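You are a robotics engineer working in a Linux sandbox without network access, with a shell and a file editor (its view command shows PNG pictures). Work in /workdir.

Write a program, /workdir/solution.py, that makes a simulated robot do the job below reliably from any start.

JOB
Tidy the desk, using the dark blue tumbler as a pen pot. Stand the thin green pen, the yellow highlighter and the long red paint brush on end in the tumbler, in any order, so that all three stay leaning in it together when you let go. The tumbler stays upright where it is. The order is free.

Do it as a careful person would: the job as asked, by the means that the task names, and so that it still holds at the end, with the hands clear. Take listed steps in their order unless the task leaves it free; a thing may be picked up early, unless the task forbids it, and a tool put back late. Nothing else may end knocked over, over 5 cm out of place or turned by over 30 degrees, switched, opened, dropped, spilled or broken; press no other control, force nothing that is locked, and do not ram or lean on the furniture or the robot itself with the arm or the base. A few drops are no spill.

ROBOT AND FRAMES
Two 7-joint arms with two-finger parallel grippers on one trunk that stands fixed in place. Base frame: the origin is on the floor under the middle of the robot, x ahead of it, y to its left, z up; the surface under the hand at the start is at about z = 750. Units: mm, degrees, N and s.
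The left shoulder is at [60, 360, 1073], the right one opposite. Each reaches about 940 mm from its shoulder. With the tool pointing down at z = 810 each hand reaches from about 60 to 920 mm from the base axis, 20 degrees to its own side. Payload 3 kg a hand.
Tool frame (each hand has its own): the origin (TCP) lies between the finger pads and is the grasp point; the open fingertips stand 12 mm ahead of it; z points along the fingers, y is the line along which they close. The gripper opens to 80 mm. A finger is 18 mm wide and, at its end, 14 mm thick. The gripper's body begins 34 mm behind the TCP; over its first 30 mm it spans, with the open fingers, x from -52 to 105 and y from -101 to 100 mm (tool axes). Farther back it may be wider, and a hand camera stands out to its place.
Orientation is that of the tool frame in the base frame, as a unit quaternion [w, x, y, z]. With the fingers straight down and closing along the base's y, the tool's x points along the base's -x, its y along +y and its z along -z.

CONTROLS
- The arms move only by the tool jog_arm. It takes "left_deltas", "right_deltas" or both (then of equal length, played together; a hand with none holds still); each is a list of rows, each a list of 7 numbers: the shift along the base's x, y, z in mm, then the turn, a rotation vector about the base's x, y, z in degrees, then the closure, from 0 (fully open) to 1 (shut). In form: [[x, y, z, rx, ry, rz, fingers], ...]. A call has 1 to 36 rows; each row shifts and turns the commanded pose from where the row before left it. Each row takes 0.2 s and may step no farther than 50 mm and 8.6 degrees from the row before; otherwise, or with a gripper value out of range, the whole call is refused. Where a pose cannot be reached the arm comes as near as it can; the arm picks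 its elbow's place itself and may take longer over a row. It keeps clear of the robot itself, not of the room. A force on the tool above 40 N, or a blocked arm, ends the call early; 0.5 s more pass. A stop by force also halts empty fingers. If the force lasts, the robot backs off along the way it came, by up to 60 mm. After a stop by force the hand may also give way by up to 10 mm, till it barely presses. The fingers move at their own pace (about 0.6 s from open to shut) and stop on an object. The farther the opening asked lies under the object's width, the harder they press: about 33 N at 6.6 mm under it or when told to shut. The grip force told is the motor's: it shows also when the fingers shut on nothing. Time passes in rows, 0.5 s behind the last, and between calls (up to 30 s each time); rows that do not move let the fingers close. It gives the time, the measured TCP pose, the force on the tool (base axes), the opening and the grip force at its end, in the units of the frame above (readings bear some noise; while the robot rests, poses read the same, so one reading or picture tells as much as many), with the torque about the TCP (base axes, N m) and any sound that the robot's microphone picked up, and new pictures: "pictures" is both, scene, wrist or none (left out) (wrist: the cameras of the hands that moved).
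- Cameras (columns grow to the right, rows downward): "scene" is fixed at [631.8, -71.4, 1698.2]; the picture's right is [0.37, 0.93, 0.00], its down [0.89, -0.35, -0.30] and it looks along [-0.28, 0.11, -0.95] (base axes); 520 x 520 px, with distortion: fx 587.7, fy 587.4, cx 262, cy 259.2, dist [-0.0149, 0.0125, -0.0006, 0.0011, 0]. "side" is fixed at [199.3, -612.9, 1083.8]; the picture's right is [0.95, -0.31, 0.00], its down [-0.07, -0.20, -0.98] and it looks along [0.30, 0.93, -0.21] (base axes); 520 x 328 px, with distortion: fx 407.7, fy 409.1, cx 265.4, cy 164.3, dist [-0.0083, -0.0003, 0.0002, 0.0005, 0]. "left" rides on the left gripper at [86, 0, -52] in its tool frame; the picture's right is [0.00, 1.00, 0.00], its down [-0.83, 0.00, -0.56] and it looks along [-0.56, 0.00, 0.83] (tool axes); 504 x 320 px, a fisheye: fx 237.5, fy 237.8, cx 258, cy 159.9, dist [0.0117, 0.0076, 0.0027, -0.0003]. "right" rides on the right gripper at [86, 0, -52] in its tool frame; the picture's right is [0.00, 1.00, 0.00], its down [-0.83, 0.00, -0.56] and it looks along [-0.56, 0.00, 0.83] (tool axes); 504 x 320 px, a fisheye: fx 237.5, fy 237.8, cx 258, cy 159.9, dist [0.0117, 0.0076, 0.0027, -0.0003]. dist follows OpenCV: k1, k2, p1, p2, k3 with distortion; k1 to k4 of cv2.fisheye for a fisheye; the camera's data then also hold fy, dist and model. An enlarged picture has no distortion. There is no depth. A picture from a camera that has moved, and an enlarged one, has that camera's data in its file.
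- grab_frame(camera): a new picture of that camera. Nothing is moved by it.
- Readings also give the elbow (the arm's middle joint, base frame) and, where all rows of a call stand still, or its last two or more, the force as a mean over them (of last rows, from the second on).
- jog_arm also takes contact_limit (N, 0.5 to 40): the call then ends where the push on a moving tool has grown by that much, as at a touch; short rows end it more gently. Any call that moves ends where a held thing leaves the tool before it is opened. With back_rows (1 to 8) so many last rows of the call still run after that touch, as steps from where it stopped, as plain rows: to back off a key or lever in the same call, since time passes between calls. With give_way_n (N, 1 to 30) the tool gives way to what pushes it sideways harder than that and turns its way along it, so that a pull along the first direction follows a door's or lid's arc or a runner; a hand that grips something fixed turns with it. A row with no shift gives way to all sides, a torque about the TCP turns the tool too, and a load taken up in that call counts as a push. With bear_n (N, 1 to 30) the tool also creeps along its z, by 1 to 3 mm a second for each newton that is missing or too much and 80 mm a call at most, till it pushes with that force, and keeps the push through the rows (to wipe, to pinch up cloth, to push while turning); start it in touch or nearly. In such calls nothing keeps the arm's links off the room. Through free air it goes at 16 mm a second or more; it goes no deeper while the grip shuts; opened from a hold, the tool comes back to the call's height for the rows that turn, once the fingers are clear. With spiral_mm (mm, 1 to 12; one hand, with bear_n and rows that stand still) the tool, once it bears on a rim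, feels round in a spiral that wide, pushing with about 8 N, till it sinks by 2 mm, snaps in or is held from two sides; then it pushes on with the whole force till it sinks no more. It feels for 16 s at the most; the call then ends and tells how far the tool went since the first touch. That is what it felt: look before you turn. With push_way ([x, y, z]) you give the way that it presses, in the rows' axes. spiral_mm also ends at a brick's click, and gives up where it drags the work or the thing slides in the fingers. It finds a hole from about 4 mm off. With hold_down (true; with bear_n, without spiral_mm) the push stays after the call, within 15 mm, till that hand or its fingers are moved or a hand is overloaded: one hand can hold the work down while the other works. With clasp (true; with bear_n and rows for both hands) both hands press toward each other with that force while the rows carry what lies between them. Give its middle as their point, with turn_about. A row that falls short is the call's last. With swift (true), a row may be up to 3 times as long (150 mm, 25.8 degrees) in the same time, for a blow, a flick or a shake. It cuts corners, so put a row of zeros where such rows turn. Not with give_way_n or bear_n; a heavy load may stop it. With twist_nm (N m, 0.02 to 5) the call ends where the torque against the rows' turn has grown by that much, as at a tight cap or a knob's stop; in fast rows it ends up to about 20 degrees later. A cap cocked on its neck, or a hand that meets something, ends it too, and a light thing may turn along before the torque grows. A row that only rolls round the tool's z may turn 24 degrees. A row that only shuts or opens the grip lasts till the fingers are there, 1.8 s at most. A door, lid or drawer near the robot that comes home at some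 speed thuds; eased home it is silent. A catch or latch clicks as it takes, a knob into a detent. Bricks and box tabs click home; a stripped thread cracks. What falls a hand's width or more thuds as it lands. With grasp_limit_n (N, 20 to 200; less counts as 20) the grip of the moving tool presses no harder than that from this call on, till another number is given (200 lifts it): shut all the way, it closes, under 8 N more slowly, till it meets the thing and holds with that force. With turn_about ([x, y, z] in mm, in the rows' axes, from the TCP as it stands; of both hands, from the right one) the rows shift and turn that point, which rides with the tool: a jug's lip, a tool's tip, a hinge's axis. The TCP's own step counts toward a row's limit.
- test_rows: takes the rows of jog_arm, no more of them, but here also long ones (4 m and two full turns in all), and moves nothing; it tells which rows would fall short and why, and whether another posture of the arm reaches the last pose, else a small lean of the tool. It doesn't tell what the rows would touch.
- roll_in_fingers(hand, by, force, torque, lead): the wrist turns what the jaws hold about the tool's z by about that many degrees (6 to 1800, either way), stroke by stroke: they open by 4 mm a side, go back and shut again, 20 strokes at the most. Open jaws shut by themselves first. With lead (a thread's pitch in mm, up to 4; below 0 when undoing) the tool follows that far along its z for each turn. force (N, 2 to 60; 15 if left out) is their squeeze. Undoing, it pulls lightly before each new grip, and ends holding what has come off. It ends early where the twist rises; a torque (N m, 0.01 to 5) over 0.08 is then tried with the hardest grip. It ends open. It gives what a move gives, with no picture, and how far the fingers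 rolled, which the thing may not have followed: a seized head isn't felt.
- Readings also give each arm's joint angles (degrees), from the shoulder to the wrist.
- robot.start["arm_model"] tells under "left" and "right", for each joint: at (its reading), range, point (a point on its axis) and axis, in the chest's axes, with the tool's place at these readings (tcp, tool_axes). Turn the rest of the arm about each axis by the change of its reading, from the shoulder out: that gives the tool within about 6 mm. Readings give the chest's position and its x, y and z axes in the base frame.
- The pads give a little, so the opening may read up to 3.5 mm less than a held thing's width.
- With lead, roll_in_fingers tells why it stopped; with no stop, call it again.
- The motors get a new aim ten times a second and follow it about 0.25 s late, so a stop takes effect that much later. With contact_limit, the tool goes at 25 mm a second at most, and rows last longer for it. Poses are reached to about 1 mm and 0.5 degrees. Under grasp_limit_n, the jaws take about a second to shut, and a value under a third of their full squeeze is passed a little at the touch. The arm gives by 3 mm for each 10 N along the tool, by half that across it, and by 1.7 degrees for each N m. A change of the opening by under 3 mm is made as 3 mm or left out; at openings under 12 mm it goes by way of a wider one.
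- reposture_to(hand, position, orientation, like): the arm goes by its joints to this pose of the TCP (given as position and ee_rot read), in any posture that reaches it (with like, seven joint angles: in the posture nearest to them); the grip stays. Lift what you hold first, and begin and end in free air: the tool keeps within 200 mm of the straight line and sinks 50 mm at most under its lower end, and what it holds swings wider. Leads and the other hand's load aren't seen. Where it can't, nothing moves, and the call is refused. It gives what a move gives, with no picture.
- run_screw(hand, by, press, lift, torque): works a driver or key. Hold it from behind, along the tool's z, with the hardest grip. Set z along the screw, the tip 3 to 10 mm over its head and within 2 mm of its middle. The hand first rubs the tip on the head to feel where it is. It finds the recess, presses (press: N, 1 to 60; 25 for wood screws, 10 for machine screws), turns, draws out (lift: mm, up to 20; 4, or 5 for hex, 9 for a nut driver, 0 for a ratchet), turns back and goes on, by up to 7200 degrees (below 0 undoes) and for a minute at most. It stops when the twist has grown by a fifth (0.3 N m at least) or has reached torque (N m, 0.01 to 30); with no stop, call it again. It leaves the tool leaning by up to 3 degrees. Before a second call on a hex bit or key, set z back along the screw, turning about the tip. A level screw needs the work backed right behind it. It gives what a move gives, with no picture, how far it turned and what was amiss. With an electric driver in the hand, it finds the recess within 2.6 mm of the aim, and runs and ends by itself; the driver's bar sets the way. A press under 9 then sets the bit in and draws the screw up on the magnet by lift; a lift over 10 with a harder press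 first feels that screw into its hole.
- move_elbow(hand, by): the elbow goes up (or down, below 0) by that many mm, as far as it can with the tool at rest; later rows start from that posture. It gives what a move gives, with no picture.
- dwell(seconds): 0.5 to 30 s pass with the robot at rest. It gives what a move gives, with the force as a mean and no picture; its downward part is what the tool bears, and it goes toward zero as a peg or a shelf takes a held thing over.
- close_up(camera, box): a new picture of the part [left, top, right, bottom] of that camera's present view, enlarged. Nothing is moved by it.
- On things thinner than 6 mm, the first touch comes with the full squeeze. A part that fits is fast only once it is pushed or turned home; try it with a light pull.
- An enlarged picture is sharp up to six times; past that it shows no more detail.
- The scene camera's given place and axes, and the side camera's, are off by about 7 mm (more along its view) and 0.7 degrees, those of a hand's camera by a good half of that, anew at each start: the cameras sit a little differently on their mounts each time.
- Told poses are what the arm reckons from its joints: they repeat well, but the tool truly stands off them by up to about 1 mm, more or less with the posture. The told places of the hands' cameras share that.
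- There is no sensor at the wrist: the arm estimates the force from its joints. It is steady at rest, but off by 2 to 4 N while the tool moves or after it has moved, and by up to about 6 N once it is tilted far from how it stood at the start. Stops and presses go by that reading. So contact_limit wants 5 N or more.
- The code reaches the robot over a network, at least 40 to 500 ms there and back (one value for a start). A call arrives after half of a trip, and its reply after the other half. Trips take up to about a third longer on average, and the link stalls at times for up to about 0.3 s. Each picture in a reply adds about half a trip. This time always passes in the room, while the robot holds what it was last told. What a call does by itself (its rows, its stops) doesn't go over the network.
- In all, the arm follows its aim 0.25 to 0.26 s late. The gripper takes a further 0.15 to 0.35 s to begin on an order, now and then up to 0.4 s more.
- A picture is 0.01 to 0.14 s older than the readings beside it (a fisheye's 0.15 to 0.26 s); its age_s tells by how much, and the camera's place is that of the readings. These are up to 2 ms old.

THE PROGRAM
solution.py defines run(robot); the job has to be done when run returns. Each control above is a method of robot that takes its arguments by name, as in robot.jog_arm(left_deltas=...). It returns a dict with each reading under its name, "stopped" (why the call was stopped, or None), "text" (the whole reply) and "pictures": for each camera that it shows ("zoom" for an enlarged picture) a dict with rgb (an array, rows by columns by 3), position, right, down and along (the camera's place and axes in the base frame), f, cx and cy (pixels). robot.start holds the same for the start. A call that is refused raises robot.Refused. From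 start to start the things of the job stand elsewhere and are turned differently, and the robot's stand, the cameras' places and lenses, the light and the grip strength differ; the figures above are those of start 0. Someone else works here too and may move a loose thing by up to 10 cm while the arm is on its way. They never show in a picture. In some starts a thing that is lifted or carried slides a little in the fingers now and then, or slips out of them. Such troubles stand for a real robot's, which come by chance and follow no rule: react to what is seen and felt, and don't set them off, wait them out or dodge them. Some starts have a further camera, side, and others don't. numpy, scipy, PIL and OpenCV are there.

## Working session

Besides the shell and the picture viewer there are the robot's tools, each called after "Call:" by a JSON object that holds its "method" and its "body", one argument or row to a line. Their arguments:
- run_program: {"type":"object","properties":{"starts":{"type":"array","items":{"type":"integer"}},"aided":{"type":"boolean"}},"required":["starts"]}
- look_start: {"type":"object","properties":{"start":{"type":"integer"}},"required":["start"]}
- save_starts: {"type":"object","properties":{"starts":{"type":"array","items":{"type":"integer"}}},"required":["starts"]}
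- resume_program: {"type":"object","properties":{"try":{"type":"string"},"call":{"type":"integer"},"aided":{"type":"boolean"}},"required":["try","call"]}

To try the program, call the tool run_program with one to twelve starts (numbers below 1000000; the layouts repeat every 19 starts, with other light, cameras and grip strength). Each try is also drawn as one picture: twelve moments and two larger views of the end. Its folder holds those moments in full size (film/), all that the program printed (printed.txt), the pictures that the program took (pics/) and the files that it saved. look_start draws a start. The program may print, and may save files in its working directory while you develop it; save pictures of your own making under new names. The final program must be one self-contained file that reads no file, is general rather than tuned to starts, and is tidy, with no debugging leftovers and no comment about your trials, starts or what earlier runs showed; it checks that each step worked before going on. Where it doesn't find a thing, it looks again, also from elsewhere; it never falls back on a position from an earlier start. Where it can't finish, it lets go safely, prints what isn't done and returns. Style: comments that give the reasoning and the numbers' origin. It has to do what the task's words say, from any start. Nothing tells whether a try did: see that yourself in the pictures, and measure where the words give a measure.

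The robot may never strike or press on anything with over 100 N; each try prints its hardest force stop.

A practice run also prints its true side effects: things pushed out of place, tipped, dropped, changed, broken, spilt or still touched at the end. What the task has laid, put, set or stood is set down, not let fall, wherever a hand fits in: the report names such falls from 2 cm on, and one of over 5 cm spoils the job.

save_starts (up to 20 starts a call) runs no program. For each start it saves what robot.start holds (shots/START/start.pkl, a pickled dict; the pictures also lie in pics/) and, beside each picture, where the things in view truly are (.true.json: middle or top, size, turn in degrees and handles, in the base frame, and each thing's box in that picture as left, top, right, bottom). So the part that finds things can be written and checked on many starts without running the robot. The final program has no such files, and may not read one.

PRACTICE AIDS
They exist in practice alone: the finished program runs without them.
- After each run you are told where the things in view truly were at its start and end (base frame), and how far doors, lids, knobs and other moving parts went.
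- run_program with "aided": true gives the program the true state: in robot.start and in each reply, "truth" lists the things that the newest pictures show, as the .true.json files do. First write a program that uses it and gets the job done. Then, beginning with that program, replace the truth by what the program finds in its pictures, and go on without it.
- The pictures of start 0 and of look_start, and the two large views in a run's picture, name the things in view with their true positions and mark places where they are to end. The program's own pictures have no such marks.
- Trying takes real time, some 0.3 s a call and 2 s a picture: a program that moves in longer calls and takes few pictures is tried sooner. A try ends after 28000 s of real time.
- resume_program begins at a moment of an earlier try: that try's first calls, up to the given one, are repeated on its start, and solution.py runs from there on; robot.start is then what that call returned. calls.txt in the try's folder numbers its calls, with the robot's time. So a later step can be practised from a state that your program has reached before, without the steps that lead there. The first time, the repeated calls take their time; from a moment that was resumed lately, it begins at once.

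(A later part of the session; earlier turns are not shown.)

```bash
cd /workdir; cat dev/p3.py
```

```text
# ---------------------------------------------------------------- planning

YAW_MIDDLE = {"left": -42, "right": 72}  # the yaw at which the last joint is mid-range, over the desk
# With the rod upright the hand leans back. At these yaws it leans to its own side, where the wrist is well bent.
YAW_UPRIGHT = {"left": -72, "right": 72}
TILT, BACK_TILT = 40, -24  # of the hand at the pinch; past these its body or its camera would brush things on the desk
HUB_X = 430.0          # over the desk, between its near edge and the boom
HOVER = 110.0          # over the pinch: the fingertips are level with the rim and the camera sees the whole rod
ENTRY = 40.0           # of the foot over the rim when the hold is measured: clear of the pen's top, 27 over it
DIP = 8.0              # of the foot under the rim when the entry is checked: too little to tip the tumbler over
PICK_PLAY, RELEASE_PLAY = 16.0, 7.0  # how much wider than the rod the jaws stand

# A pinch is `reach` from the foot, with the hand leaning toward the top by `tilt` and turned off square by `skew`.
Pinch = namedtuple("Pinch", "head_down reach tilt skew cost")
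Grasp = namedtuple("Grasp", "pinch pose held opening cost")
# `entry`, `dipped`, `on_line` and `pose` (at the floor) are the poses on the way down; `way` points up the rod.
Insertion = namedtuple("Insertion", "entry dipped on_line pose way cost")
Route = namedtuple("Route", "waypoints end")  # `end` is a planner for the arm as it will stand there
Pick = namedtuple("Pick", "planner grasp waypoints")


def placed(poses, balls):
    """Balls of the tool frame at each of the poses."""
    centres = from_tool(poses, balls[:, :3])
    return np.concatenate([centres, np.broadcast_to(balls[:, 3:], centres.shape[:2] + (1,))], axis=-1)


def lowest(balls):
    return (balls[..., 2] - balls[..., 3]).min(axis=-1)


def standing_pinches(kind, tilts=(TILT, 30, 20)):
    """The pinches from which a turn of the wrist stands the rod up."""
    return [Pinch(head_down, reach, tilt, 0, cost + 0.5 * (TILT - tilt))
            for (head_down, reach, cost), tilt in itertools.product(kind.holds, tilts)]


def shifting_pinches(kind):
    """The pinches that will do for laying the rod elsewhere. Best is an upright hand, square on the middle.

    Beside the tumbler only an end can be had, with the hand leaning outward and its camera on the far side."""
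    middle = kind.length / 2
    places = list(itertools.product(np.linspace(middle, kind.length - 12, 4), (0, 20, TILT)))
    places += list(itertools.product(np.linspace(10, middle, 4), (BACK_TILT,)))
    skews = (0, -15, 15, -30, 30, -45, 45)
    return [Pinch(head_down, reach, tilt, skew, 0.2 * (abs(reach - middle) + max(tilt, -2 * tilt)) + 0.7 * abs(skew))
            for head_down, (reach, tilt), skew in itertools.product((False, True), places, skews)]


def squared(rod, pose):
    """The lying rod once the jaws at `pose` have centred it and turned it square."""
    way = level_way(pose[3])
    foot = at_height(pose[:2], rod.foot[2]) - (pose[:3] - rod.foot) @ rod.way * way
    return rod._replace(foot=foot, top=foot + rod.kind.length * way)


def grasp_at(rod, pinch, near_yaw):
    """The grasp of a lying rod with the fingertips on the desk."""
    rod, (tilt, skew) = rod.with_foot(pinch.head_down), np.radians([pinch.tilt, pinch.skew])
    depth = 12 * np.cos(tilt) + 9 * abs(np.sin(tilt))  # a pad's lowest corner: 12 ahead of the TCP, 9 to the side
    yaw = wound_near(bearing(rod.way) + pinch.skew, near_yaw)
    pose = np.r_[(rod.foot + pinch.reach * rod.way)[:2], DESK + depth, yaw, 0, pinch.tilt]
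    opening = (2 * rod.kind.radius + 22 * abs(np.sin(skew))) / np.cos(skew) + PICK_PLAY  # 22: a leaning pad's length
    return Grasp(pinch, pose, squared(rod, pose).in_tool(pose), opening, pinch.cost)


def retreat(pose):
    """The way out after letting go: the fingers draw back along themselves, where there is room for them, then rise."""
    back = shifted(pose, -70 * tool_axes(pose)[:, 2])
    return [back, shifted(back, 60 * UP)]


def down_and_out(insertion):
    """The waypoints that follow an insertion's entry."""
    return [insertion.dipped, insertion.on_line, insertion.pose, *retreat(insertion.pose)]


class Planner:
    """Finds grasps, insertions and routes for one arm while the other stands still and watches."""

    def __init__(self, arm, other, world, clearance=10):
        self.arm, self.other, self.world, self.clearance = arm, other, world, clearance

    # ------------------------------------------------------------ routes

    def through(self, waypoints):
        """The route through the waypoints, if the arm can follow it with its links clear of everything.

        Where it already stands a little too near to something, it may draw away."""
        arm, poses = self.arm, np.vstack([self.arm.pose, steps([self.arm.pose, *waypoints])])
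        track = arm.follow(poses)
        if track is None:
            return None
        links, hand = np.array([arm.link_balls(joints) for joints in track]), placed(poses, arm.hand(FULL_OPENING))
        other = self.other.capsules()
        for spare in (self.world.gap(links) - self.clearance, lowest(links) - DESK - 25,
                      capsule_gap(links, other), capsule_gap(hand, other + [arm.column()])):
            if spare.min() < min(0, spare[0] - 1):
                return None
        return Route(waypoints, Planner(arm.after(waypoints, track[-1]), self.other, self.world, self.clearance))

    def detours(self, goal):
        """Via poses to try, the plainest first. With the hand upright a change of yaw takes only the last joint."""
        start = self.arm.pose
        yield []
        for pose in (start, goal):  # under the boom the wrist has to stay low
            yield [np.r_[min(pose[0], HUB_X), pose[1:]]]
        for height in max(start[2], goal[2]) + np.array([0, 50, 110]):
            first, last = (np.r_[pose[:2], height, pose[3:]] for pose in (start, goal))
            yield [first, last]
            yield [np.r_[first[:3], goal[3], 0, 0], last]
            yield [first, np.r_[last[:3], start[3], 0, 0]]
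            yield [np.r_[first[:4], 0, 0], np.r_[(first[:3] + last[:3]) / 2, goal[3], 0, 0], last]
            for aside in (-50, 50):  # round the dead point of a straight wrist
                yield [np.r_[min(start[0], HUB_X), first[1:3], start[3] + aside, start[4:]]]
            for y in (-60, 60, 180):
                yield [first, np.r_[HUB_X, y, height, (start[3] + goal[3]) / 2, 0, 0], last]

    def routes(self, goal, held=None, first=()):
        """The routes through free air to `goal`; the lists of via poses in `first` are tried first."""
        balls, kind = self.arm.hand(self.arm.opening), held and held.kind
        if held:
            balls = np.vstack([self.arm.hand(2 * kind.radius), held.balls()])
        ends = placed([self.arm.pose, goal], balls)
        margin = min(25, self.world.gap(ends, kind).min() - 4)
        level = min(DESK + 60, lowest(ends).min() - 4)
        for vias in itertools.chain(first, self.detours(goal)):
            swept = placed(steps([self.arm.pose, *vias, goal], mm=10, degrees=3), balls)
            if lowest(swept).min() > level and self.world.gap(swept, kind).min() > margin:
                route = self.through([*vias, goal])
                if route:
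                    yield route

    def leads_on(self, route, then):
        """Whether the arm can go on from the route's end through the waypoints in `then`, and from there home."""
        beyond, back = route.end.through([route.waypoints[-1], *then]), [*route.waypoints[::-1], self.arm.pose]
        return beyond and any(beyond.end.routes(HOME[self.arm.side], first=([], back))) and beyond.end.arm.gets_here()

    def route(self, goal, held=None, then=()):
        """The plainest route to `goal`, if it leads on through the waypoints in `then`."""
        route = next(self.routes(goal, held), None)
        return route if route and self.leads_on(route, then) else None

    def route_home(self, trail):
        """A short cut can leave the shoulder wound up; then the arm goes back along its `trail`, raised if need be.

        The links' and the boom's models are each 10 mm and more too thick, which is drawn on if nothing else works."""
        back = trail[::-1]
        raised = [np.r_[pose[:2], max(pose[2], OVERHEAD), pose[3:]] for pose in [self.arm.pose, *back]]
        for clearance in (self.clearance, 0, -10):
            planner, found = Planner(self.arm, self.other, self.world, clearance), []
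            for route in planner.routes(HOME[self.arm.side], first=([], back, raised)):
                if route.end.arm.gets_here():
                    found.append(route)
                    if not route.end.arm.wound_up():
                        break
            if found:
                return min(found, key=lambda route: route.end.arm.wound_up())
        return None

    # ------------------------------------------------------------ on the desk

    def descent_gap(self, pose, kind, opening):
        """How close the open hand comes to anything but this kind of rod on its way down to `pose`."""
        descent = steps([shifted(pose, HOVER * UP), pose], mm=10)
        return self.world.gap(placed(descent, self.arm.hand(opening)), kind).min()

    def grasps(self, rod, pinches):
        """The grasps of a lying rod that leave the hand clear, with either winding of the wrist."""
        middle = YAW_MIDDLE[self.arm.side]
        for pinch in pinches:
            grasp = grasp_at(rod, pinch, middle)
            gap = self.descent_gap(grasp.pose, rod.kind, grasp.opening)
            if pinch.skew:  # the jaws will swing the rod round
                swing = [grasp.pose - (0, 0, 0, share * pinch.skew, 0, 0) for share in (0, 0.5)]
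                gap = min(gap, 3 + self.world.gap(placed(swing, grasp.held.balls()), rod.kind).min())
            for winding in (0, -360, 360):
                pose = grasp.pose + (0, 0, 0, winding, 0, 0)
                if gap > 3 and abs(pose[3] - middle) < 200:
                    yield grasp._replace(pose=pose, cost=grasp.cost + 2 * shortfall(gap, 12))

    def approach(self, pose, held=None):
        """A route to the hover pose over `pose`, from which the arm can go on down."""
        return self.route(shifted(pose, HOVER * UP), held, then=[pose])

    def is_handy(self, rod):
        """Whether this arm can pinch a rod lying so, with room to spare, and take it to the tumbler."""
        for grasp in self.grasps(rod, [pinch for pinch in standing_pinches(rod.kind) if pinch.cost <= 5]):
            route = grasp.cost <= 5 and self.approach(grasp.pose)
            if route and route.end.delivery(grasp.held):
                return True
        return False

    def free_spots(self, held):
        """Where on the bare wood the held rod could lie, nearest first: the rod there and the hand's pose."""
        kind, post, outline, spots = held.kind, self.world.post, np.float32(DESK_END), []
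        pitch = np.clip(held.level_pitch, BACK_TILT, TILT)
        balls = np.vstack([self.arm.hand(FULL_OPENING), held.balls()])
        for x, y, turn in grid(np.arange(-310, -139, 34), np.arange(90, 411, 40), np.arange(-180, 180, 30)):
            rod = Rod.lying_at(kind, post + (x, y), turn, held.head_down)
            inside = min(cv2.pointPolygonTest(outline, end[:2] - post, True) for end in (rod.foot, rod.top))
            room = self.world.gap(rod.balls(), kind)
            if inside > 25 and room > 20:
                pose = np.array([0, 0, 0, wound_near(turn, YAW_MIDDLE[self.arm.side]), 0, pitch])
                pose[:3] = rod.middle - tool_axes(pose) @ held.middle
                pose[2] += shortfall(lowest(placed(pose, balls))[0], DESK)
                effort = np.linalg.norm(pose[:2] - self.arm.pose[:2]) + abs(pose[3] - self.arm.pose[3])
                cramped = shortfall(inside, 70) + shortfall(room, 45) + shortfall(np.hypot(x, y), 300) / 2
                spots.append((effort + 4 * cramped, rod, pose))
        return [spot[1:] for spot in sorted(spots, key=lambda spot: spot[0])]

    def put_down(self, held):
        """A route to the hover pose over a clear spot of the desk from which an arm can take the rod to the tumbler.

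        The rod may roll a little, so that arm has to have clearance to spare; and where it lay before will not do."""
        kind = held.kind
        homes = [self.arm.at_home(), self.other.at_home()]
        usual = grasp_at(Rod.lying_at(kind, (0, 0), 0, False), standing_pinches(kind)[0], 0).held
        spots = [(rod, pose) for rod, pose in self.free_spots(held)
                 if all(rod.apart(former) > 40 for former in self.world.lay_at[kind])]
        for clearance in (self.clearance + 15, self.clearance):
            takers = [Planner(*arms, self.world, clearance) for arms in (homes, homes[::-1])]
            takers = [taker for taker in takers if taker.delivery(usual)]
            for rod, pose in spots if takers else ():
                if self.descent_gap(pose, kind, 2 * kind.radius + PICK_PLAY) > 12:
                    route = any(taker.is_handy(rod) for taker in takers) and self.approach(pose, held)
                    if route:
                        return route
        return None

    # ------------------------------------------------------------ into the tumbler

    def mouth(self, kind):
        """The place in the tumbler's mouth that is farthest from the rim and from the tops of the rods in it."""
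        spots = self.world.tumbler + np.vstack([ring(radius, 2 * radius + 1) for radius in range(0, 22, 3)])
        probes = np.stack([at_height(spots, RIM + height) for height in (-DIP, 0, 10, 20, 30)], axis=1)
        return spots[self.world.gap(balls_at(probes, kind.radius), kind, hollow=True).argmax()]

    def lines(self, kind):
        """The best lines for a rod from the tumbler's floor up: their feet, directions and costs."""
        spots = self.world.tumbler + np.vstack([ring(0, 1), ring(7, 6), ring(13, 12), ring(18, 12), ring(22, 12)])
        feet = at_height(np.repeat(spots, len(spots), axis=0), FLOOR)
        ways = unit(at_height(np.tile(spots, (len(spots), 1)), RIM) - feet)
        lean = np.degrees(np.arccos(ways[:, 2]))
        axes = feet[:, None] + np.arange(kind.radius, 190, 8)[:, None] * ways[:, None]
        room = self.world.gap(balls_at(axes, kind.radius), kind, hollow=True)
        # At a lean of 10 degrees none of the three can balance on its end, so it comes to rest against the rim.
        cost = 3 * shortfall(room, 7) + 2 * shortfall(lean, 10) + 2 * shortfall(16, lean)
        best = np.argsort(cost)[:100]
        return feet[best], ways[best], cost[best]

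    def insertions(self, held):
        """For each yaw, the best way down into the tumbler that leaves the hand clear."""
        kind, world = held.kind, self.world
        feet, ways, line_cost = self.lines(kind)
        mouth, hand = self.mouth(kind), self.arm.hand(2 * kind.radius + RELEASE_PLAY)
        watched_from = bearing(HOME[self.other.side][:2] - world.tumbler)
        for aside in range(-72, 73, 12):
            yaw = YAW_UPRIGHT[self.arm.side] + aside
            # A pivot in the fingers shows to the other hand only from the side; from 35 degrees on it is good to 4 mm.
            blind = shortfall(abs(yaw - watched_from), 35)
            local = Rotation.from_euler("z", -yaw, degrees=True).apply(ways)
            roll, lean = np.degrees([np.arctan2(-local[:, 1], local[:, 2]), np.arcsin(local[:, 0])])
            poses = np.c_[feet, np.full(len(feet), yaw), roll, held.level_pitch - 90 + lean]
            poses[:, :3] -= tool_axes(poses) @ held.foot
            gap = lowest(placed(poses, hand)) - DESK - 8
            for rise in (0, 10, 22, 45, 80):
                gap = np.minimum(gap, world.gap(placed(shifted(poses, rise * ways), hand), kind, hollow=True))
            cost = line_cost + 4 * shortfall(gap, 8) + 0.3 * np.abs(roll) + 0.003 * aside ** 2 + blind
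            i = np.where(gap > 2, cost, np.inf).argmin()
            if gap[i] > 2:
                entry, dipped = (shifted(poses[i], at_height(mouth, z) - feet[i]) for z in (RIM + ENTRY, RIM - DIP))
                on_line = shifted(poses[i], ways[i] * (RIM - 25 - FLOOR))
                yield Insertion(entry, dipped, on_line, poses[i], ways[i], cost[i])

    def delivery(self, held):
        """The best insertion that the arm can see through, and the waypoints to its entry; None if there is none."""
        hand = self.arm.hand(2 * held.kind.radius + RELEASE_PLAY)
        for insertion in sorted(self.insertions(held), key=lambda i: i.cost + 0.1 * abs(i.entry[3] - self.arm.pose[3])):
            if self.world.gap(placed(retreat(insertion.pose), hand), held.kind).min() > 5:
                route = self.route(insertion.entry, held, then=down_and_out(insertion))
                if route:
                    return insertion, route.waypoints
        return None

    def exposure(self, held, waypoints):
        """How likely the rod is to end off the desk, or out of reach behind the boom, if it slips out on this way.

        A rod that falls level stays within about 20 of the spot; one that lands on its end goes half its length
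        and more. Each row also counts a little in itself, so that the shorter of two safe ways wins."""
        post, outline = self.world.post, np.float32(DESK_END)
        feet, tops = from_tool(steps([self.arm.pose, *waypoints]), np.array([held.foot, held.top])).transpose(1, 0, 2)
        spots = (feet + tops)[:, :2] / 2 - post
        room = [min(cv2.pointPolygonTest(outline, spot, True), 40 - spot[0]) for spot in spots]
        scatter = 20 + 70 * np.abs(unit(tops - feet)[:, 2])
        return np.sum(np.exp(-(np.maximum(room, 0) / scatter) ** 2 / 2) + 0.02)

    def safest_carry(self, held, insertion):
        """The least exposed waypoints to the entry; mostly the rod stays level and low till it is by the tumbler."""
        start, goal = self.arm.pose, insertion.entry
        ways = list(self.detours(goal))
        for offset in np.vstack([ring(radius, 8) for radius in (60, 110, 160)]):
            upright = shifted(goal, at_height(offset, 0))
            ways += [[upright], [np.r_[upright[:2], start[2], goal[3], start[4:]], upright]]
        ways.sort(key=lambda vias: self.exposure(held, [*vias, goal]))
        routes = self.routes(goal, held, first=ways)
        return next((route.waypoints for route in routes if self.leads_on(route, down_and_out(insertion))), None)


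def ranked_grasps(planners, rod, pinches):
    options = [(grasp, planner) for planner in planners for grasp in planner.grasps(rod, pinches)]
    return sorted(options, key=lambda option: option[0].cost)


def pick_for_tumbler(planners, rod):
    """The cheapest pick, over both arms, from which the rod can go straight into the tumbler; None if there is none."""
    best, least = None, np.inf
    for grasp, planner in ranked_grasps(planners, rod, standing_pinches(rod.kind)):
        if best and grasp.cost > best.grasp.cost + 8:
            break
        route = planner.approach(grasp.pose)
        delivery = route and route.end.delivery(grasp.held)
        if delivery:
            insertion, waypoints = delivery
            carry = np.abs(np.diff([route.waypoints[-1], *waypoints], axis=0)).sum(axis=0)
            cost = grasp.cost + insertion.cost + 0.02 * carry[:3].sum() + 0.05 * carry[3]
            if cost < least:
                best, least = Pick(planner, grasp, route.waypoints), cost
    return best


def pick_for_shifting(planners, rod):
    """The cheapest pick from which the rod can be laid down in a handier place; None if there is none."""
    options = ranked_grasps(planners, rod, shifting_pinches(rod.kind))
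    reached = ((grasp, planner, planner.approach(grasp.pose)) for grasp, planner in options)
    for grasp, planner, route in itertools.islice((option for option in reached if option[2]), 8):
        if route.end.put_down(grasp.held):
            return Pick(planner, grasp, route.waypoints)
    return None
```

```bash
cd /workdir; cat dev/p4.py
```

```text
# ---------------------------------------------------------------- the job

# Poses from which a hand's camera sees the desk from other sides than at home. They stay short of the boom.
LOOKOUTS = {
    "left": ((400, 210, OVERHEAD, 0, 0, 5), (430, 120, OVERHEAD, -150, 0, 25), (420, 160, OVERHEAD, -90, 0, -15)),
    "right": ((400, -110, OVERHEAD, 0, 0, 5), (430, -20, OVERHEAD, 150, 0, 25), (420, -60, OVERHEAD, 90, 0, -15)),
}
CAMERA_AT, CAMERA_SLANT = np.array([[86.0, 0, -52]]), 34.0  # in the tool frame; its view's angle to the fingers

# The least scores that count as a sighting: about half of what a clear view gives.
SURE_LYING, SURE_HELD, SURE_STANDING, SURE_TUMBLER, SURE_POST = 0.3, 25.0, 10.0, 0.3, 0.3
MOVED = 7.0    # two sightings of the tumbler at rest differ by less than this
EMPTY = 4.0    # jaws that shut to less than this hold nothing: the pen reads 7.5 at the least
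ERRANDS = 25   # three do it if nothing slips or is moved


class Job:
    def __init__(self, robot):
        self.robot, self.world = robot, World()
        left, right = self.arms = Arm(robot, "left"), Arm(robot, "right")
        self.planners = Planner(left, right, self.world), Planner(right, left, self.world)
        self.mounts = {"left": np.zeros(6), "right": np.zeros(6)}
        self.held = None        # the Rod in the working hand, in its tool frame
        self.trail = []         # the working arm's waypoints through free air since it left home
        self.put_back = None    # the pose at which the held rod was pinched, and the trail's length then
        self.errands = Counter()  # for each kind of rod
        self.misses = Counter()   # for each kind of rod: the errands in a row on which it was not even lifted

    # ------------------------------------------------------------ looking

    def look(self, arm, half_angle=None):
        """A picture from a hand's camera; with `half_angle` (radians), only its middle, enlarged."""
        rest = self.robot.dwell(seconds=0.5)  # a picture is up to 0.26 s old, so the arms first have to stand still
        for each in self.arms:
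            each.read(rest)
        if half_angle:
            lens = self.robot.start["pictures"][arm.side]
            half = min(half_angle * lens["f"], 140)
            box = [round(lens[centre] + side * half) for side in (-1, 1) for centre in ("cx", "cy")]
            picture = self.robot.close_up(camera=arm.side, box=box)["pictures"]["zoom"]
        else:
            picture = self.robot.grab_frame(camera=arm.side)["pictures"][arm.side]
        view = View(arm.side, picture, self.mounts[arm.side])
        for each in self.arms:
            view.hide(placed(each.pose, each.hand(each.opening))[0])
        return view

    def watch(self, arm):
        """Turn a hand at its home toward the tumbler and take a close picture of it and the space over it."""
        target = at_height(self.world.tumbler, RIM + 25)
        pose = np.r_[HOME[arm.side][:3], bearing(target - HOME[arm.side][:3]), 0, 0]
        for _ in range(3):
            sight = target - from_tool(pose, CAMERA_AT)[0, 0]
            pose[5] = CAMERA_SLANT - np.degrees(np.arccos(-unit(sight)[2]))
        if np.abs(pose - arm.pose).max() > 2:
            arm.move(pose)
        return self.look(arm, np.arctan(150 / np.linalg.norm(sight)))

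    def lookout_views(self, planner):
        """Pictures from one arm's lookouts; it ends at home."""
        arm, views = planner.arm, []
        for pose in np.array(LOOKOUTS[arm.side], float):
            route = planner.route(pose)
            if route:
                self.travel(arm, route.waypoints)
                views.append(self.look(arm))
        self.go_home(planner)
        return views

    def prepare(self):
        """Bring both hands home, calibrate their cameras and find the boom."""
        for arm in self.arms:
            # A hand may start right beside the boom, so it first draws straight back.
            arm.move(np.r_[min(arm.pose[0], HOME[arm.side][0]), arm.pose[1:]], HOME[arm.side])
            arm.raise_elbow()
            arm.home_joints = arm.joints
        views = [self.look(arm) for arm in self.arms]
        for planner in self.planners:
            views += self.lookout_views(planner)
        self.mounts = calibrate(views)
        for view in views:
            view.correct(self.mounts[view.camera])
        self.world.post, score = find_post(views)
        if score < SURE_POST:
            raise Trouble("the microphone boom was not found, so there is no telling where the arms are safe")
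        self.world.fixtures = fixtures_round(self.world.post)

    def sweeps(self, first):
        """Sets of pictures for a search: the `first`, then, as far as they are asked for, each arm's lookouts."""
        yield first
        for planner in self.planners:
            yield self.lookout_views(planner) or first

    def take_stock(self):
        """With both hands at home, find the tumbler and every rod afresh."""
        world = self.world
        home_views = [self.look(arm) for arm in self.arms]
        for views in self.sweeps(home_views):
            centre, score = find_tumbler(views)
            if score > SURE_TUMBLER:
                break
        else:
            world.standing = {}
            raise GivenUp("the tumbler was not found standing upright")
        expected = {kind: rod.moved(at_height(centre - world.tumbler, 0)) for kind, rod in world.standing.items()}
        world.tumbler, world.clutter = centre, find_clutter(home_views)
        close = [self.watch(arm) for arm in self.arms]
        world.tumbler, _ = find_tumbler(close, centre)

        lying, standing = {}, {}
        for sweep, views in enumerate(self.sweeps(home_views)):
            close += views if sweep else []
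            views = [view.of_desk(world) for view in views]
            for kind in (k for k in KINDS if k not in lying and k not in standing):
                on_desk, score = find_lying(views, kind, world.lying.get(kind))
                # A rod that was not stood in the tumbler can have fallen into it; that is the last place to look.
                if score < 2 * SURE_LYING and (kind in expected or (sweep == 2 and score < SURE_LYING)):
                    in_tumbler, shown = find_standing(close, kind, world.tumbler, expected.get(kind))
                    if shown > SURE_STANDING:
                        standing[kind] = in_tumbler
                if kind not in standing and score > SURE_LYING:
                    lying[kind] = on_desk
            if len(lying) + len(standing) == len(KINDS):
                break
        world.lying, world.standing = lying, standing

    def find_contents(self, views, shift=(0, 0)):
        """Find the rods in the tumbler anew, after it has been moved by `shift` or they have been stirred."""
        world = self.world
        for kind, rod in world.standing.items():
            world.standing[kind], _ = find_standing(views, kind, world.tumbler, rod.moved(at_height(shift, 0)))

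    def both_views(self, planner):
        return [self.watch(planner.other), self.look(planner.arm)]

    def tumbler_stays(self, views):
        """Whether a view shows the tumbler where it was. If it shows elsewhere, that is its place from now on."""
        centre, score = max((find_tumbler([view], self.world.tumbler) for view in views), key=lambda fit: fit[1])
        if score < SURE_TUMBLER:
            return False
        shift = centre - self.world.tumbler
        if np.linalg.norm(shift) < MOVED:
            return True
        self.world.tumbler = centre
        self.find_contents(views, shift)
        return False

    def as_planned(self, planner, leeway):
        """Whether the pictures show the tumbler, and the held rod's foot within `leeway`, as they were planned for."""
        arm, before = planner.arm, self.held
        views = self.both_views(planner)
        if arm.opening < EMPTY:
            raise Trouble(f"the {before.kind.name} slipped out of the fingers")
        held, score = find_held(views, arm.pose, before, self.world.tumbler)
        if score < SURE_HELD:
            raise Trouble(f"the {before.kind.name} can't be seen in the hand")
        if np.linalg.norm(held.foot - before.foot) > leeway:
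            self.held = held
        return self.tumbler_stays(views) and self.held is before

    # ------------------------------------------------------------ moving

    def travel(self, arm, waypoints):
        for waypoint in waypoints:
            arm.move(waypoint)
            self.trail.append(waypoint)

    def go_home(self, planner):
        arm = planner.arm
        for _ in range(3):
            route = planner.route_home(self.trail)
            try:
                if route is None:  # from a little nearer to its base the arm has more ways
                    arm.move(shifted(arm.pose, (-40, 0, 20)))
                    continue
                arm.move(*route.waypoints)
            except Trouble as trouble:
                print(f"On the way home: {trouble}")
                continue
            self.trail = []
            if arm.wound_up():
                arm.raise_elbow()
            return
        raise GivenUp(f"no free way home for the {arm.side} hand")

    def pick(self, planner, grasp):
        """From the hover pose, go down on the rod, pinch it and lift it. It may be moved, so each stage has a look."""
        arm, kind, world = planner.arm, grasp.held.kind, self.world

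        def sighted(leeway):
            rod, score = find_lying([self.look(arm)], kind, world.lying[kind])
            if score < SURE_LYING or rod.apart(world.lying[kind]) > leeway:
                raise Trouble(f"the {kind.name} is not where it was seen")
            world.lying[kind] = rod
            return grasp_at(rod, grasp.pinch, arm.pose[3])

        try:
            grasp = sighted(25)
            if planner.descent_gap(grasp.pose, kind, grasp.opening) < 1:
                raise Trouble(f"no room for the hand at the {kind.name}")
            arm.move(shifted(grasp.pose, HOVER * UP))
            if arm.feel(shifted(grasp.pose, 24 * UP), 5):  # the fingertips stop short of the thickest rod's top
                raise Trouble(f"the hand met something over the {kind.name}")
            grasp = sighted(12)
            arm.move(shifted(grasp.pose, 24 * UP))
            arm.set_down(grasp.pose, UP)
            if arm.pose[2] > grasp.pose[2] + 5.5:  # the mat is 3 thick
                raise Trouble(f"the fingers landed on something beside the {kind.name}")
            grasp = sighted(5)
            arm.set_jaws(0)
            if not EMPTY < arm.opening < 2 * kind.radius + 5 + 0.3 * abs(grasp.pinch.skew):
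                arm.set_jaws(grasp.opening)
                raise Trouble(f"the jaws did not shut on the {kind.name}")
            self.held = squared(world.lying.pop(kind).with_foot(grasp.held.head_down), arm.pose).in_tool(arm.pose)
            self.put_back, self.misses[kind] = (arm.pose.copy(), len(self.trail)), 0
        finally:
            arm.move(np.r_[arm.pose[:2], grasp.pose[2] + HOVER, arm.pose[3:]])

    def lower(self, planner, insertion):
        """From the entry pose, take the rod down till its foot stands on the floor; if that fails, draw it out again.

        A foot that lands on the rim tips the tumbler with less force than the arm can feel, and the rod may pivot
        in the fingers on its way. So the hold is measured once more when the foot is just inside the mouth."""
        arm, way_out = planner.arm, [insertion.entry]
        try:
            if not arm.feel(insertion.dipped, 5):
                if not self.as_planned(planner, 8):  # the rim hides the foot from some sides, which blurs the measure
                    return False
                way_out.insert(0, insertion.dipped)
                if not arm.feel(insertion.on_line, 5):
                    way_out.insert(0, insertion.on_line)
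                    arm.set_down(insertion.pose, insertion.way)
            foot = self.held.in_room(arm.pose).foot
            if foot[2] < FLOOR + 12:
                way_out = []
                return True
            self.world.clutter.append((foot, foot, 2))  # it has met one of the other rods here
        finally:
            if way_out:
                arm.move(*way_out)
        self.find_contents(self.both_views(planner))
        return False

    def stand_in_tumbler(self, planner):
        arm, kind = planner.arm, self.held.kind
        self.tumbler_stays(self.both_views(planner))
        for leeway in (4, 5, 6, 7, 7, 7, 7):  # the measure scatters by up to 4; the lines down leave 7 of room
            delivery = planner.delivery(self.held)
            if delivery is None:
                raise Trouble(f"no way into the tumbler with the {kind.name} held as it is")
            insertion, waypoints = delivery
            self.travel(arm, planner.safest_carry(self.held, insertion) or waypoints)
            if self.as_planned(planner, leeway) and self.lower(planner, insertion):
                arm.set_jaws(2 * kind.radius + RELEASE_PLAY)
                self.world.standing[kind], self.held = self.held.in_room(arm.pose), None
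                return arm.move(*retreat(arm.pose))
        raise Trouble(f"the {kind.name} could not be brought down to the tumbler's floor")

    def lay_down(self, planner):
        """Lay the held rod on a clear spot of the desk, where it can be pinched anew, or else back where it was."""
        arm, kind = planner.arm, self.held.kind
        pinched_at, trail_then = self.put_back
        route = planner.put_down(self.held)
        waypoints = route.waypoints if route else self.trail[trail_then:][::-1] + [shifted(pinched_at, HOVER * UP)]
        self.travel(arm, waypoints)
        arm.set_down(shifted(waypoints[-1], -HOVER * UP), UP)
        arm.set_jaws(2 * kind.radius + PICK_PLAY)
        self.held = None
        arm.move(waypoints[-1])

    def empty_hand(self, planner):
        """After a trouble: rise clear of the desk and lay down what is still held."""
        arm = planner.arm
        for _ in range(3):
            try:
                arm.move(shifted(arm.pose, shortfall(arm.pose[2], DESK + HOVER) * UP))
                if self.held and arm.opening > EMPTY:
                    self.lay_down(planner)
                self.held = None
                return
            except Trouble as trouble:
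                print(f"On emptying the hand: {trouble}")
        raise GivenUp(f"the {arm.side} hand could not be emptied")

    def let_go(self):
        """The last resort: lower what is still held till it touches, open the fingers and lift them away."""
        for arm in self.arms:
            if arm.closure == 1 and arm.opening > EMPTY:
                start = arm.pose
                with contextlib.suppress(Trouble, self.robot.Refused):
                    arm.feel(np.r_[start[:2], DESK, start[3:]], 3)
                with contextlib.suppress(Trouble, self.robot.Refused):
                    arm.set_jaws(arm.opening + PICK_PLAY)
                    arm.move(start)

    def choose(self):
        """The next pick, and whether it goes to the tumbler or only to a handier spot of the desk.

        A rod that was missed twice running is shifted, which takes the more forgiving pinch. One that has cost seven
        errands has to wait, for another one may be lying under it or in its way."""
        for kind in sorted(self.world.lying, key=lambda kind: (self.errands[kind] // 7, KINDS.index(kind))):
            rod, choosers = self.world.lying[kind], [pick_for_tumbler, pick_for_shifting]
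            for chooser in choosers[::-1] if self.misses[kind] % 4 >= 2 else choosers:
                if chooser is pick_for_shifting:
                    self.world.lay_at[kind].append(rod)
                pick = chooser(self.planners, rod)
                if pick:
                    return pick, chooser is pick_for_tumbler
        raise GivenUp("what is left on the desk is out of reach or hemmed in")

    def errand(self):
        """Fetch one rod. Whatever goes wrong, the hand ends empty and at home."""
        (planner, grasp, waypoints), to_tumbler = self.choose()
        arm, kind = planner.arm, grasp.held.kind
        self.errands[kind] += 1
        self.misses[kind] += 1
        try:
            arm.set_jaws(grasp.opening)
            self.travel(arm, waypoints)
            self.pick(planner, grasp)
            if to_tumbler:
                self.stand_in_tumbler(planner)
            else:
                self.lay_down(planner)
        except Trouble as trouble:
            print(f"Fetching the {kind.name}: {trouble}")
            self.empty_hand(planner)
        self.go_home(planner)
        arm.set_jaws(FULL_OPENING)

    def tidy(self):
        self.prepare()
        self.take_stock()
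        first_seen = self.world.tumbler
        while self.world.lying and self.errands.total() < ERRANDS:
            self.errand()
            self.take_stock()
        shift = np.linalg.norm(self.world.tumbler - first_seen)
        if shift > MOVED:
            print(f"The tumbler ends {shift:.0f} mm from where it was first seen.")


def run(robot):
    job = Job(robot)
    try:
        job.tidy()
    except (Trouble, GivenUp, robot.Refused) as reason:
        print(f"Stopped: {reason}")
        job.let_go()
    missing = [kind.name for kind in KINDS if kind not in job.world.standing]
    if missing:
        print(f"Not done; not seen standing in the tumbler: {', '.join(missing)}")
    else:
        print("Done: all three stand in the tumbler.")
```

```bash
cd /workdir; cat dev/mock.py; cat dev/rec.py; ls runs | tail -30
```

```text
# offline dry run: a kinematic mock of the robot, the finders replaced by noisy truth
import sys,time,pickle,json,glob,traceback
for _f in ('p1','p2','p2b','p3','p4'): exec(compile(open(f'/workdir/dev/{_f}.py').read(),_f,'exec'))
np.set_printoptions(precision=0,suppress=True,linewidth=200)
LAY=pickle.load(open('/workdir/dev/layouts.pkl','rb'))
def truth_rod(kind,t):
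    return Rod.lying_at(kind,t['centre'][:2],t['yaw'],False)
class Body(Arm):
    def step(s,pos,R,extra=None):
        def ln(J,e): return J.T@np.linalg.solve(J@J.T+1e-5*np.eye(6),e)
        q=s.joints
        for _ in range(8):
            pts,ax,tcp,tool=s.chain(q); e=np.r_[(pos-tcp)/1000,cv2.Rodrigues(R@tool.T)[0][:,0]]
            if np.abs(e).max()<2e-4: break
            J=np.c_[np.cross(ax,tcp-pts)/1000,ax].T; st=ln(J,e); st*=min(1,0.15/np.abs(st).max())
            al=np.clip(st,*(s.limits.T-q)); fr=al==st
            if not fr.all(): st=al*~fr+ln(J*fr,e-J@(al*~fr))
            q=np.clip(q+st,*s.limits.T)
        s.joints=q; _,_,s.pos,s.R=s.chain(q)
        ok=np.linalg.norm(s.pos-pos)<3 and np.linalg.norm(cv2.Rodrigues(R@s.R.T)[0])<0.03
        if ok: s.pos,s.R=pos,R
        return ok
    def elbow(s):
        for _ in range(200):
            pts,ax,tcp,tool=s.chain(s.joints); J=np.c_[np.cross(ax,tcp-pts)/1000,ax].T; n=np.linalg.svd(J)[2][-1]
            z=[s.chain(s.joints+d*0.02*n)[0][3,2] for d in(-1,0,1)]; k=int(np.argmax(z))
            q=s.joints+(k-1)*0.02*n
            if k==1 or (q<s.limits[:,0]).any() or (q>s.limits[:,1]).any(): break
            s.joints=q; s.step(s.pos,s.R)
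    def put(s,b): return np.c_[s.pos+b[:,:3]@s.R.T,b[:,3]]
class Mock:
    class Refused(Exception): pass
    def __init__(s,layout,seed,scatter):
        s.rng=np.random.default_rng(seed); s.start=pickle.load(open(f'/workdir/shots/{layout}/start.pkl','rb')); T=LAY[layout]
        s.w=w=World(); w.post=np.array(T['boom swivel' if 'boom swivel' in T else 'lower boom arm']['pivot'][:2]); w.fixtures=fixtures_round(w.post)
        w.tumbler=np.array(T['travel tumbler']['centre'][:2]); w.lying={k:truth_rod(k,T[k.name]) for k in KINDS}
        a,b,c,d=at_height(w.post+np.array([(71,349),(15,390),(-45,309),(12,268)]),DESK+7)
        w.clutter=[(a+u*(d-a),b+u*(c-b),8) for u in np.linspace(0,1,8)]
        s.b={h:Body(s,h) for h in('left','right')}
        for b in s.b.values(): b.pos,b.R=b.pose[:3].copy(),tool_axes(b.pose); b.held=None; b.step(b.pos,b.R)
        s.notes=[]; s.calls=0; s.scatter=scatter; s.moves=1 if scatter else 0; s.slip=None; s.slips=2 if scatter else 0
        for _ in range(scatter-1): s.disturb(KINDS[s.rng.integers(3)] if s.rng.random()<.7 else None)
    def on_desk(s,pts):
        o=np.float32([(-415,680),(-380,300),(-325,100),(-305,45),(-260,12),(300,10),(300,680)])
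        return min(cv2.pointPolygonTest(o,tuple(map(float,p[:2]-s.w.post)),True) for p in pts)
    def disturb(s,kind,rod=None,far=100):
        w=s.w
        for _ in range(200):
            a=s.rng.uniform(0,360); sh=level_way(a)*s.rng.uniform(.3,1)*far
            if kind is None:
                t=w.tumbler; w.tumbler=None; st,w.standing=w.standing,{}; c=t+sh[:2]
                ok=w.gap(balls_at([at_height(c,DESK+10),at_height(c,RIM-30)],40))>10 and s.on_desk([c])>45; w.standing=st
                w.tumbler=c if ok else t
                if ok: w.standing={k:r.moved(sh) for k,r in st.items()}; return s.note(f'tumbler moved to {c-w.post}',False)
            else:
                r=rod or w.lying[kind]; r=Rod.lying_at(kind,r.middle[:2]+sh[:2],bearing(r.way)+s.rng.normal(0,20),r.head_down)
                if w.gap(r.balls(),kind)>(1 if rod else 8) and s.on_desk([r.foot,r.top])>5: w.lying[kind]=r; return s.note(f'{kind.name} now at {r.middle[:2]-w.post} {bearing(r.way):.0f}',False)
        if rod: w.lying[kind]=Rod.lying_at(kind,w.post+(-230,250),0,False)
    def note(s,t,bad=True):
        t=('!! ' if bad else '   ')+t
        if not s.notes or s.notes[-1][:22]!=t[:22]: s.notes.append(t); print(t)
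    def reply(s,stopped=None):
        s.calls+=1; r={'stopped':stopped,'pictures':{'left':0,'right':0,'zoom':0}}
        for h,b in s.b.items():
            x,y,z,w=Rotation.from_matrix(b.R).as_quat()
            r.update({f'{h}_position':b.pos.tolist(),f'{h}_ee_rot':[w,x,y,z],f'{h}_joint angles':np.degrees(b.joints).tolist(),f'{h}_opening':b.opening})
        return r
    def dwell(s,**k): return s.reply()
    grab_frame=close_up=dwell
    def move_elbow(s,hand,by): s.b[hand].elbow(); return s.reply()
    def test_rows(s,left_deltas=None,right_deltas=None):
        b=copy.copy(s.b['left' if left_deltas else 'right']); rows=np.array(left_deltas or right_deltas); s.tests=getattr(s,'tests',0)+1
        if len(rows)>36 or np.linalg.norm(rows[:,:3],axis=1).sum()>4000 or np.linalg.norm(rows[:,3:6],axis=1).sum()>720: print('   test refused'); raise s.Refused()
        for row in rows:
            for _ in range(3):
                ok=b.step(b.pos+row[:3]/3,Rotation.from_rotvec(row[3:6]/3,degrees=True).as_matrix()@b.R); q=np.degrees(b.joints)
                if not ok or (abs(q[1])>78 and q[3]>163 and abs(q[2])>75): print('   test short',q); return {'text':'would fall short'}
        return {'text':'every row is in reach'}
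    def world_rod(s,b): return b.held._replace(foot=b.pos+b.R@b.held.foot,top=b.pos+b.R@b.held.top)
    def jaws(s,b,c):
        o=80*(1-c); w=s.w
        if c==1 and not b.held:
            b.opening=0.
            for k,r in list(w.lying.items()):
                if segment_distance(b.pos*(1,1,0),r.foot*(1,1,0),r.top*(1,1,0))<9 and b.pos[2]<DESK+22:
                    yaw=bearing(-b.R[:,0]); 
                    if r.way@level_way(yaw)<0: r=r.with_foot(not r.head_down)
                    r=squared(r,np.r_[b.pos,yaw]); f,t=(np.array([r.foot,r.top])-b.pos)@b.R
                    b.held=r._replace(foot=f,top=t); del w.lying[k]; b.opening=2*k.radius-1
                    s.slip=s.rng.integers(3,14) if s.slips and s.rng.random()<.3 else None
                    s.pivot=s.rng.normal(0,6) if s.scatter and s.rng.random()<.3 else 0
                    break
        elif c<1:
            b.opening=o
            if b.held:
                r=s.world_rod(b); b.held=None; k=r.kind; low=min(r.foot[2],r.top[2])
                if np.linalg.norm(r.foot[:2]-w.tumbler)<30 and r.way[2]>.8:
                    if low>FLOOR+20: s.note(f'{k.name} fell {low-FLOOR:.0f} into the tumbler')
                    lean=unit(r.way[:2]+1e-6); c=r.foot[:2]+np.linspace(0,70,141)[:,None]*lean; c=c[np.linalg.norm(c-w.tumbler,axis=1)<37-k.radius][-1]
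                    f=at_height(r.foot[:2],FLOOR); w.standing[k]=r._replace(foot=f,top=f+k.length*unit(at_height(c,RIM)-f))
                else:
                    if low>DESK+25: s.note(f'{k.name} fell {low-DESK:.0f}')
                    w.lying[k]=Rod.lying_at(k,r.middle[:2]+s.rng.normal(0,3,2),bearing(r.way)+s.rng.normal(0,3),r.head_down)
    def jog_arm(s,left_deltas=None,right_deltas=None,contact_limit=None):
        side='left' if left_deltas else 'right'; b=s.b[side]; o=s.b['right' if left_deltas else 'left']; w=s.w; rows=np.array(left_deltas or right_deltas)
        assert len(rows)<=36 and np.linalg.norm(rows[:,:3],axis=1).max()<=50 and np.linalg.norm(rows[:,3:6],axis=1).max()<=8.6,'refused'
        for row in rows:
            if row[6]!=b.closure: b.closure=row[6]; s.jaws(b,row[6])
            p0,R0,q0=b.pos,b.R,b.joints
            if not b.step(p0+row[:3],Rotation.from_rotvec(row[3:6],degrees=True).as_matrix()@R0): s.note(f'{side} fell short q={np.degrees(b.joints)}'); return s.reply()
            hand=b.put(b.hand(b.opening)); rod=b.held and s.world_rod(b); kind=rod and rod.kind
            deep=DESK-min(lowest(hand[:24]),lowest(hand[:]) ,99999 if not rod else min(lowest(rod.balls()),rod.foot[2]-3 if rod.way[2]>.8 else 9999))
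            if deep>1.0 and row[2]<0:
                if not contact_limit: s.note(f'{side} hit the desk')
                b.step(b.pos+UP*(deep-1),b.R); return s.reply('touch')
            g=w.gap(hand,None,True)
            if g<-1.5 and not(w.standing and np.linalg.norm(b.pos[:2]-w.tumbler)<75 and b.pos[2]<960 and b.opening>2 and not rod): s.note(f'{side} hand hits by {-g:.0f} at {b.pos-at_height(w.tumbler,0)} from the tumbler')
            if rod:
                st,w.standing=w.standing,{}; g=w.gap(rod.balls(),None,True); w.standing=st
                if g<-3: s.note(f'held rod hits by {-g:.0f} at {rod.foot-at_height(w.tumbler,0)}')
            L=b.link_balls(b.joints)
            if w.gap(L)<0 : s.note(f'{side} links hit by {-w.gap(L):.0f}')
            if capsule_gap(L,o.capsules())<-15: s.note('arms touch')
            if rod and row[2]>10 and s.pivot:
                r=Rotation.from_euler('y',s.pivot,degrees=True); b.held=b.held._replace(foot=r.apply(b.held.foot),top=r.apply(b.held.top)); s.pivot=0
            if rod and s.slip is not None and np.abs(row[:3]).max()>8:
                s.slip-=1
                if s.slip<=0:
                    s.slip=None; s.slips-=1; b.held=None; b.opening=0.; s.disturb(kind,rod,60); return s.reply('the held thing left the tool')
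            if s.moves and not rod and contact_limit and 820<b.pos[2]<826 and s.rng.random()<.5:
                s.moves-=1; k=min(w.lying,key=lambda k:segment_distance(b.pos,w.lying[k].foot,w.lying[k].top)); 
                for _ in range(20):
                    old=w.lying[k]; s.disturb(k)
                    if w.gap(hand-(0,0,55,0))>3: break
                    w.lying[k]=old
        return s.reply()
class View:
    def __init__(s,camera,*a): s.camera=camera
    def hide(s,b): pass
    def correct(s,m): pass
    def of_desk(s,c): return s
def calibrate(v): return {'left':0,'right':0}
def find_post(v): return M.w.post+M.rng.normal(0,1.5,2),1
def find_clutter(v): return list(M.w.clutter)
def find_tumbler(v,near=None): return M.w.tumbler+M.rng.normal(0,.8,2),1
def find_lying(v,k,before=None):
    r=M.w.lying.get(k)
    if not r: return Rod.lying_at(k,(0,0),0,False),0
    r=r.with_foot(False); return Rod.lying_at(k,r.middle[:2]+M.rng.normal(0,.7,2),bearing(r.way)+M.rng.normal(0,.4),False),1
def find_standing(v,k,t,before=None):
    r=M.w.standing.get(k)
    if not r: return before,0
    return r._replace(foot=r.foot+at_height(M.rng.normal(0,3,2),0),top=r.top+at_height(M.rng.normal(0,2,2),0)),50
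def find_held(v,pose,held,tumbler):
    h=next((b.held for b in M.b.values() if b.held),None)
    return (h._replace(foot=h.foot+M.rng.normal(0,1,3)*(1,0,1)).with_foot(held.head_down),100) if h else (held,0)
_choose=Job.choose
def choose(s):
    t=time.process_time(); r=_choose(s); p=r[0]; M.errands+=1; M.shifts+=not r[1]
    print('  >','stand' if r[1] else 'SHIFT',p.grasp.held.kind.name,p.planner.arm.side,p.grasp.pose,np.array(p.grasp.pinch[:4],float),'cost %.0f'%p.grasp.cost,len(p.waypoints),'%.1fs'%(time.process_time()-t)); return r
Job.choose=choose
_lower=Job.lower
def lower(s,p,i): print('    in off%.0f'%abs(i.pose[3]-bearing(HOME[p.other.side][:2]-p.world.tumbler)),i.pose[3:],'cost %.0f'%i.cost,np.degrees(p.arm.joints)); return _lower(s,p,i)
Job.lower=lower
from scipy.stats import norm
def loss(p,held,wps):
    f,t=from_tool(steps([p.arm.pose,*wps]),np.array([held.foot,held.top])).transpose(1,0,2)
    room=np.array([min(cv2.pointPolygonTest(np.float32(DESK_END),s,True),60-s[0]) for s in (f+t)[:,:2]/2-p.world.post]); return norm.sf(room/(20+70*np.abs(unit(t-f)[:,2])))
_sc=Planner.safest_carry
def sc(s,held,ins):
    t=time.process_time(); r=_sc(s,held,ins); t=time.process_time()-t; pl=s.route(ins.entry,held,down_and_out(ins)).waypoints; a,b=loss(s,held,pl),loss(s,held,r)
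    print('CARRY',held.kind.name[:3],'plain %d %.2f safe %d %.2f'%(len(a),a.sum(),len(b),b.sum()),len(pl),len(r),'%.1fs'%t); return r
Planner.safest_carry=sc
if __name__=='__main__':
    scatter=int(sys.argv[1]); seeds=[]
    for a in sys.argv[2:]: seeds+=list(range(*map(int,a.split(':')))) if ':' in a else [int(a)]
    for seed in seeds:
        print('=====',seed,'layout',seed%19); M=Mock(seed%19,seed,scatter); M.errands=M.shifts=0; t=time.process_time()
        try: run(M)
        except Exception: traceback.print_exc(file=sys.stdout)
        bad=[n for n in M.notes if n[0]=='!']
        print('RESULT',seed,'OK' if len(M.w.standing)==3 else 'FAIL','errands',M.errands,'shifts',M.shifts,'bad',len(bad),'calls',M.calls,'tests',M.tests,'cpu %.0f'%(time.process_time()-t),flush=True)


# ======== development only: record all replies and the finders' calls
import pickle as _pk, time as _tm
_LOG=[]; _FINDS=[]
class _Rec:
    def __init__(s,r): s._r=r; s.start=r.start; s.Refused=r.Refused; _LOG.append(('start',{},r.start)); s.t=0
    def __getattr__(s,n):
        f=getattr(s._r,n)
        def g(**k):
            rep=f(**k); _LOG.append((n,k,rep)); s.t=rep.get('time_s',s.t)
            for p in rep.get('pictures',{}).values(): p['call']=len(_LOG)-1
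            if rep.get('stopped') and 'as much as was asked' not in rep['stopped'] and 'left the tool' not in rep['stopped']: print(f'   [{len(_LOG)-1} t={s.t}] {n}:',rep['stopped'])
            for l in rep['text'].split('\n'):
                if 'sound' in l or 'heard' in l: print(f'   [{len(_LOG)-1} t={s.t}]',l)
            return rep
        return g
def _plain(a):
    if isinstance(a,View): return ('view',a.picture['call'],np.packbits(a.hidden))
    if isinstance(a,Rod): return ('rod',a.kind.name,a.foot,a.top,a.head_down)
    if isinstance(a,Kind): return ('kind',a.name)
    if type(a) in(list,tuple): return [_plain(b) for b in a]
    return a
def _wrap(n):
    f=globals()[n]
    def g(*a):
        r=f(*a); _FINDS.append((n,len(_LOG)-1,_plain(a),_plain(r))); return r
    globals()[n]=g
for _n in('find_lying','find_held','find_standing','find_tumbler','find_post','calibrate','find_clutter'): _wrap(_n)
_run=run
_print=print
def print(*a): _print(f'[{len(_LOG)-1}]',*[str(x).replace('the commanded pose is now the measured one','') for x in a])
def run(robot):
    r=_Rec(robot); t=_tm.process_time()
    try: _run(r)
    finally:
        _print('cpu',round(_tm.process_time()-t,1))
        for n,k,rep in _LOG:
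            for p in rep.get('pictures',{}).values(): p['rgb']=cv2.imencode('.png',p['rgb'])[1] if p['rgb'].ndim==3 else p['rgb']
        _pk.dump(_LOG,open('log.pkl','wb')); _pk.dump(_FINDS,open('finds.pkl','wb'))
_pfs=pick_for_shifting
def pick_for_shifting(planners,rod):
    print('shifting',rod.kind.name,np.round(rod.middle[:2]),round(bearing(rod.way))); return _pfs(planners,rod)
020_start5703
020_start5704
020_start5705
020_start5706
020_start5707
020_start5708
021_start5703
022_start5703
023_start5703
024_start5703
025_start5703
025_start7600
025_start7601
025_start7602
025_start7603
025_start7604
025_start7605
025_start7606
025_start7607
025_start7608
026_start7609
026_start7610
026_start7611
026_start7612
026_start7613
026_start7614
026_start7615
026_start7616
026_start7617
026_start7618
```

```bash
cd /workdir; d=$(ls -d runs/*7610*); echo $d; ls $d; cat $d/printed.txt; tail -30 $d/calls.txt | cut -c1-200
```

```text
runs/026_start7610
calls.txt
film
film.png
pics
printed.txt
solution.py
Fetching the highlighter: the highlighter is not where it was seen
Fetching the highlighter: stopped in row 4 (left hand): the held thing left the tool; the commanded pose is now the measured one
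Stopped: what is left on the desk is out of reach or hemmed in
Not done; not seen standing in the tumbler: highlighter, pen
146 201.9 s jog_arm
147 203.1 s dwell
148 203.3 s close_up
149 204.7 s dwell
150 204.9 s grab_frame
151 208.0 s jog_arm
152 209.2 s dwell
153 209.4 s close_up
154 210.7 s dwell
155 210.9 s grab_frame
156 212.8 s jog_arm
157 216.7 s jog_arm
158 221.2 s jog_arm
159 222.1 s jog_arm
160 223.7 s jog_arm
161 225.6 s jog_arm
162 225.8 s test_rows
163 226.1 s test_rows
164 233.9 s jog_arm
165 235.6 s jog_arm
166 237.2 s jog_arm
167 238.4 s dwell
168 238.6 s grab_frame
169 239.9 s dwell
170 240.1 s grab_frame
171 242.2 s jog_arm
172 243.4 s dwell
173 243.6 s close_up
174 244.9 s dwell
175 245.1 s close_up
```

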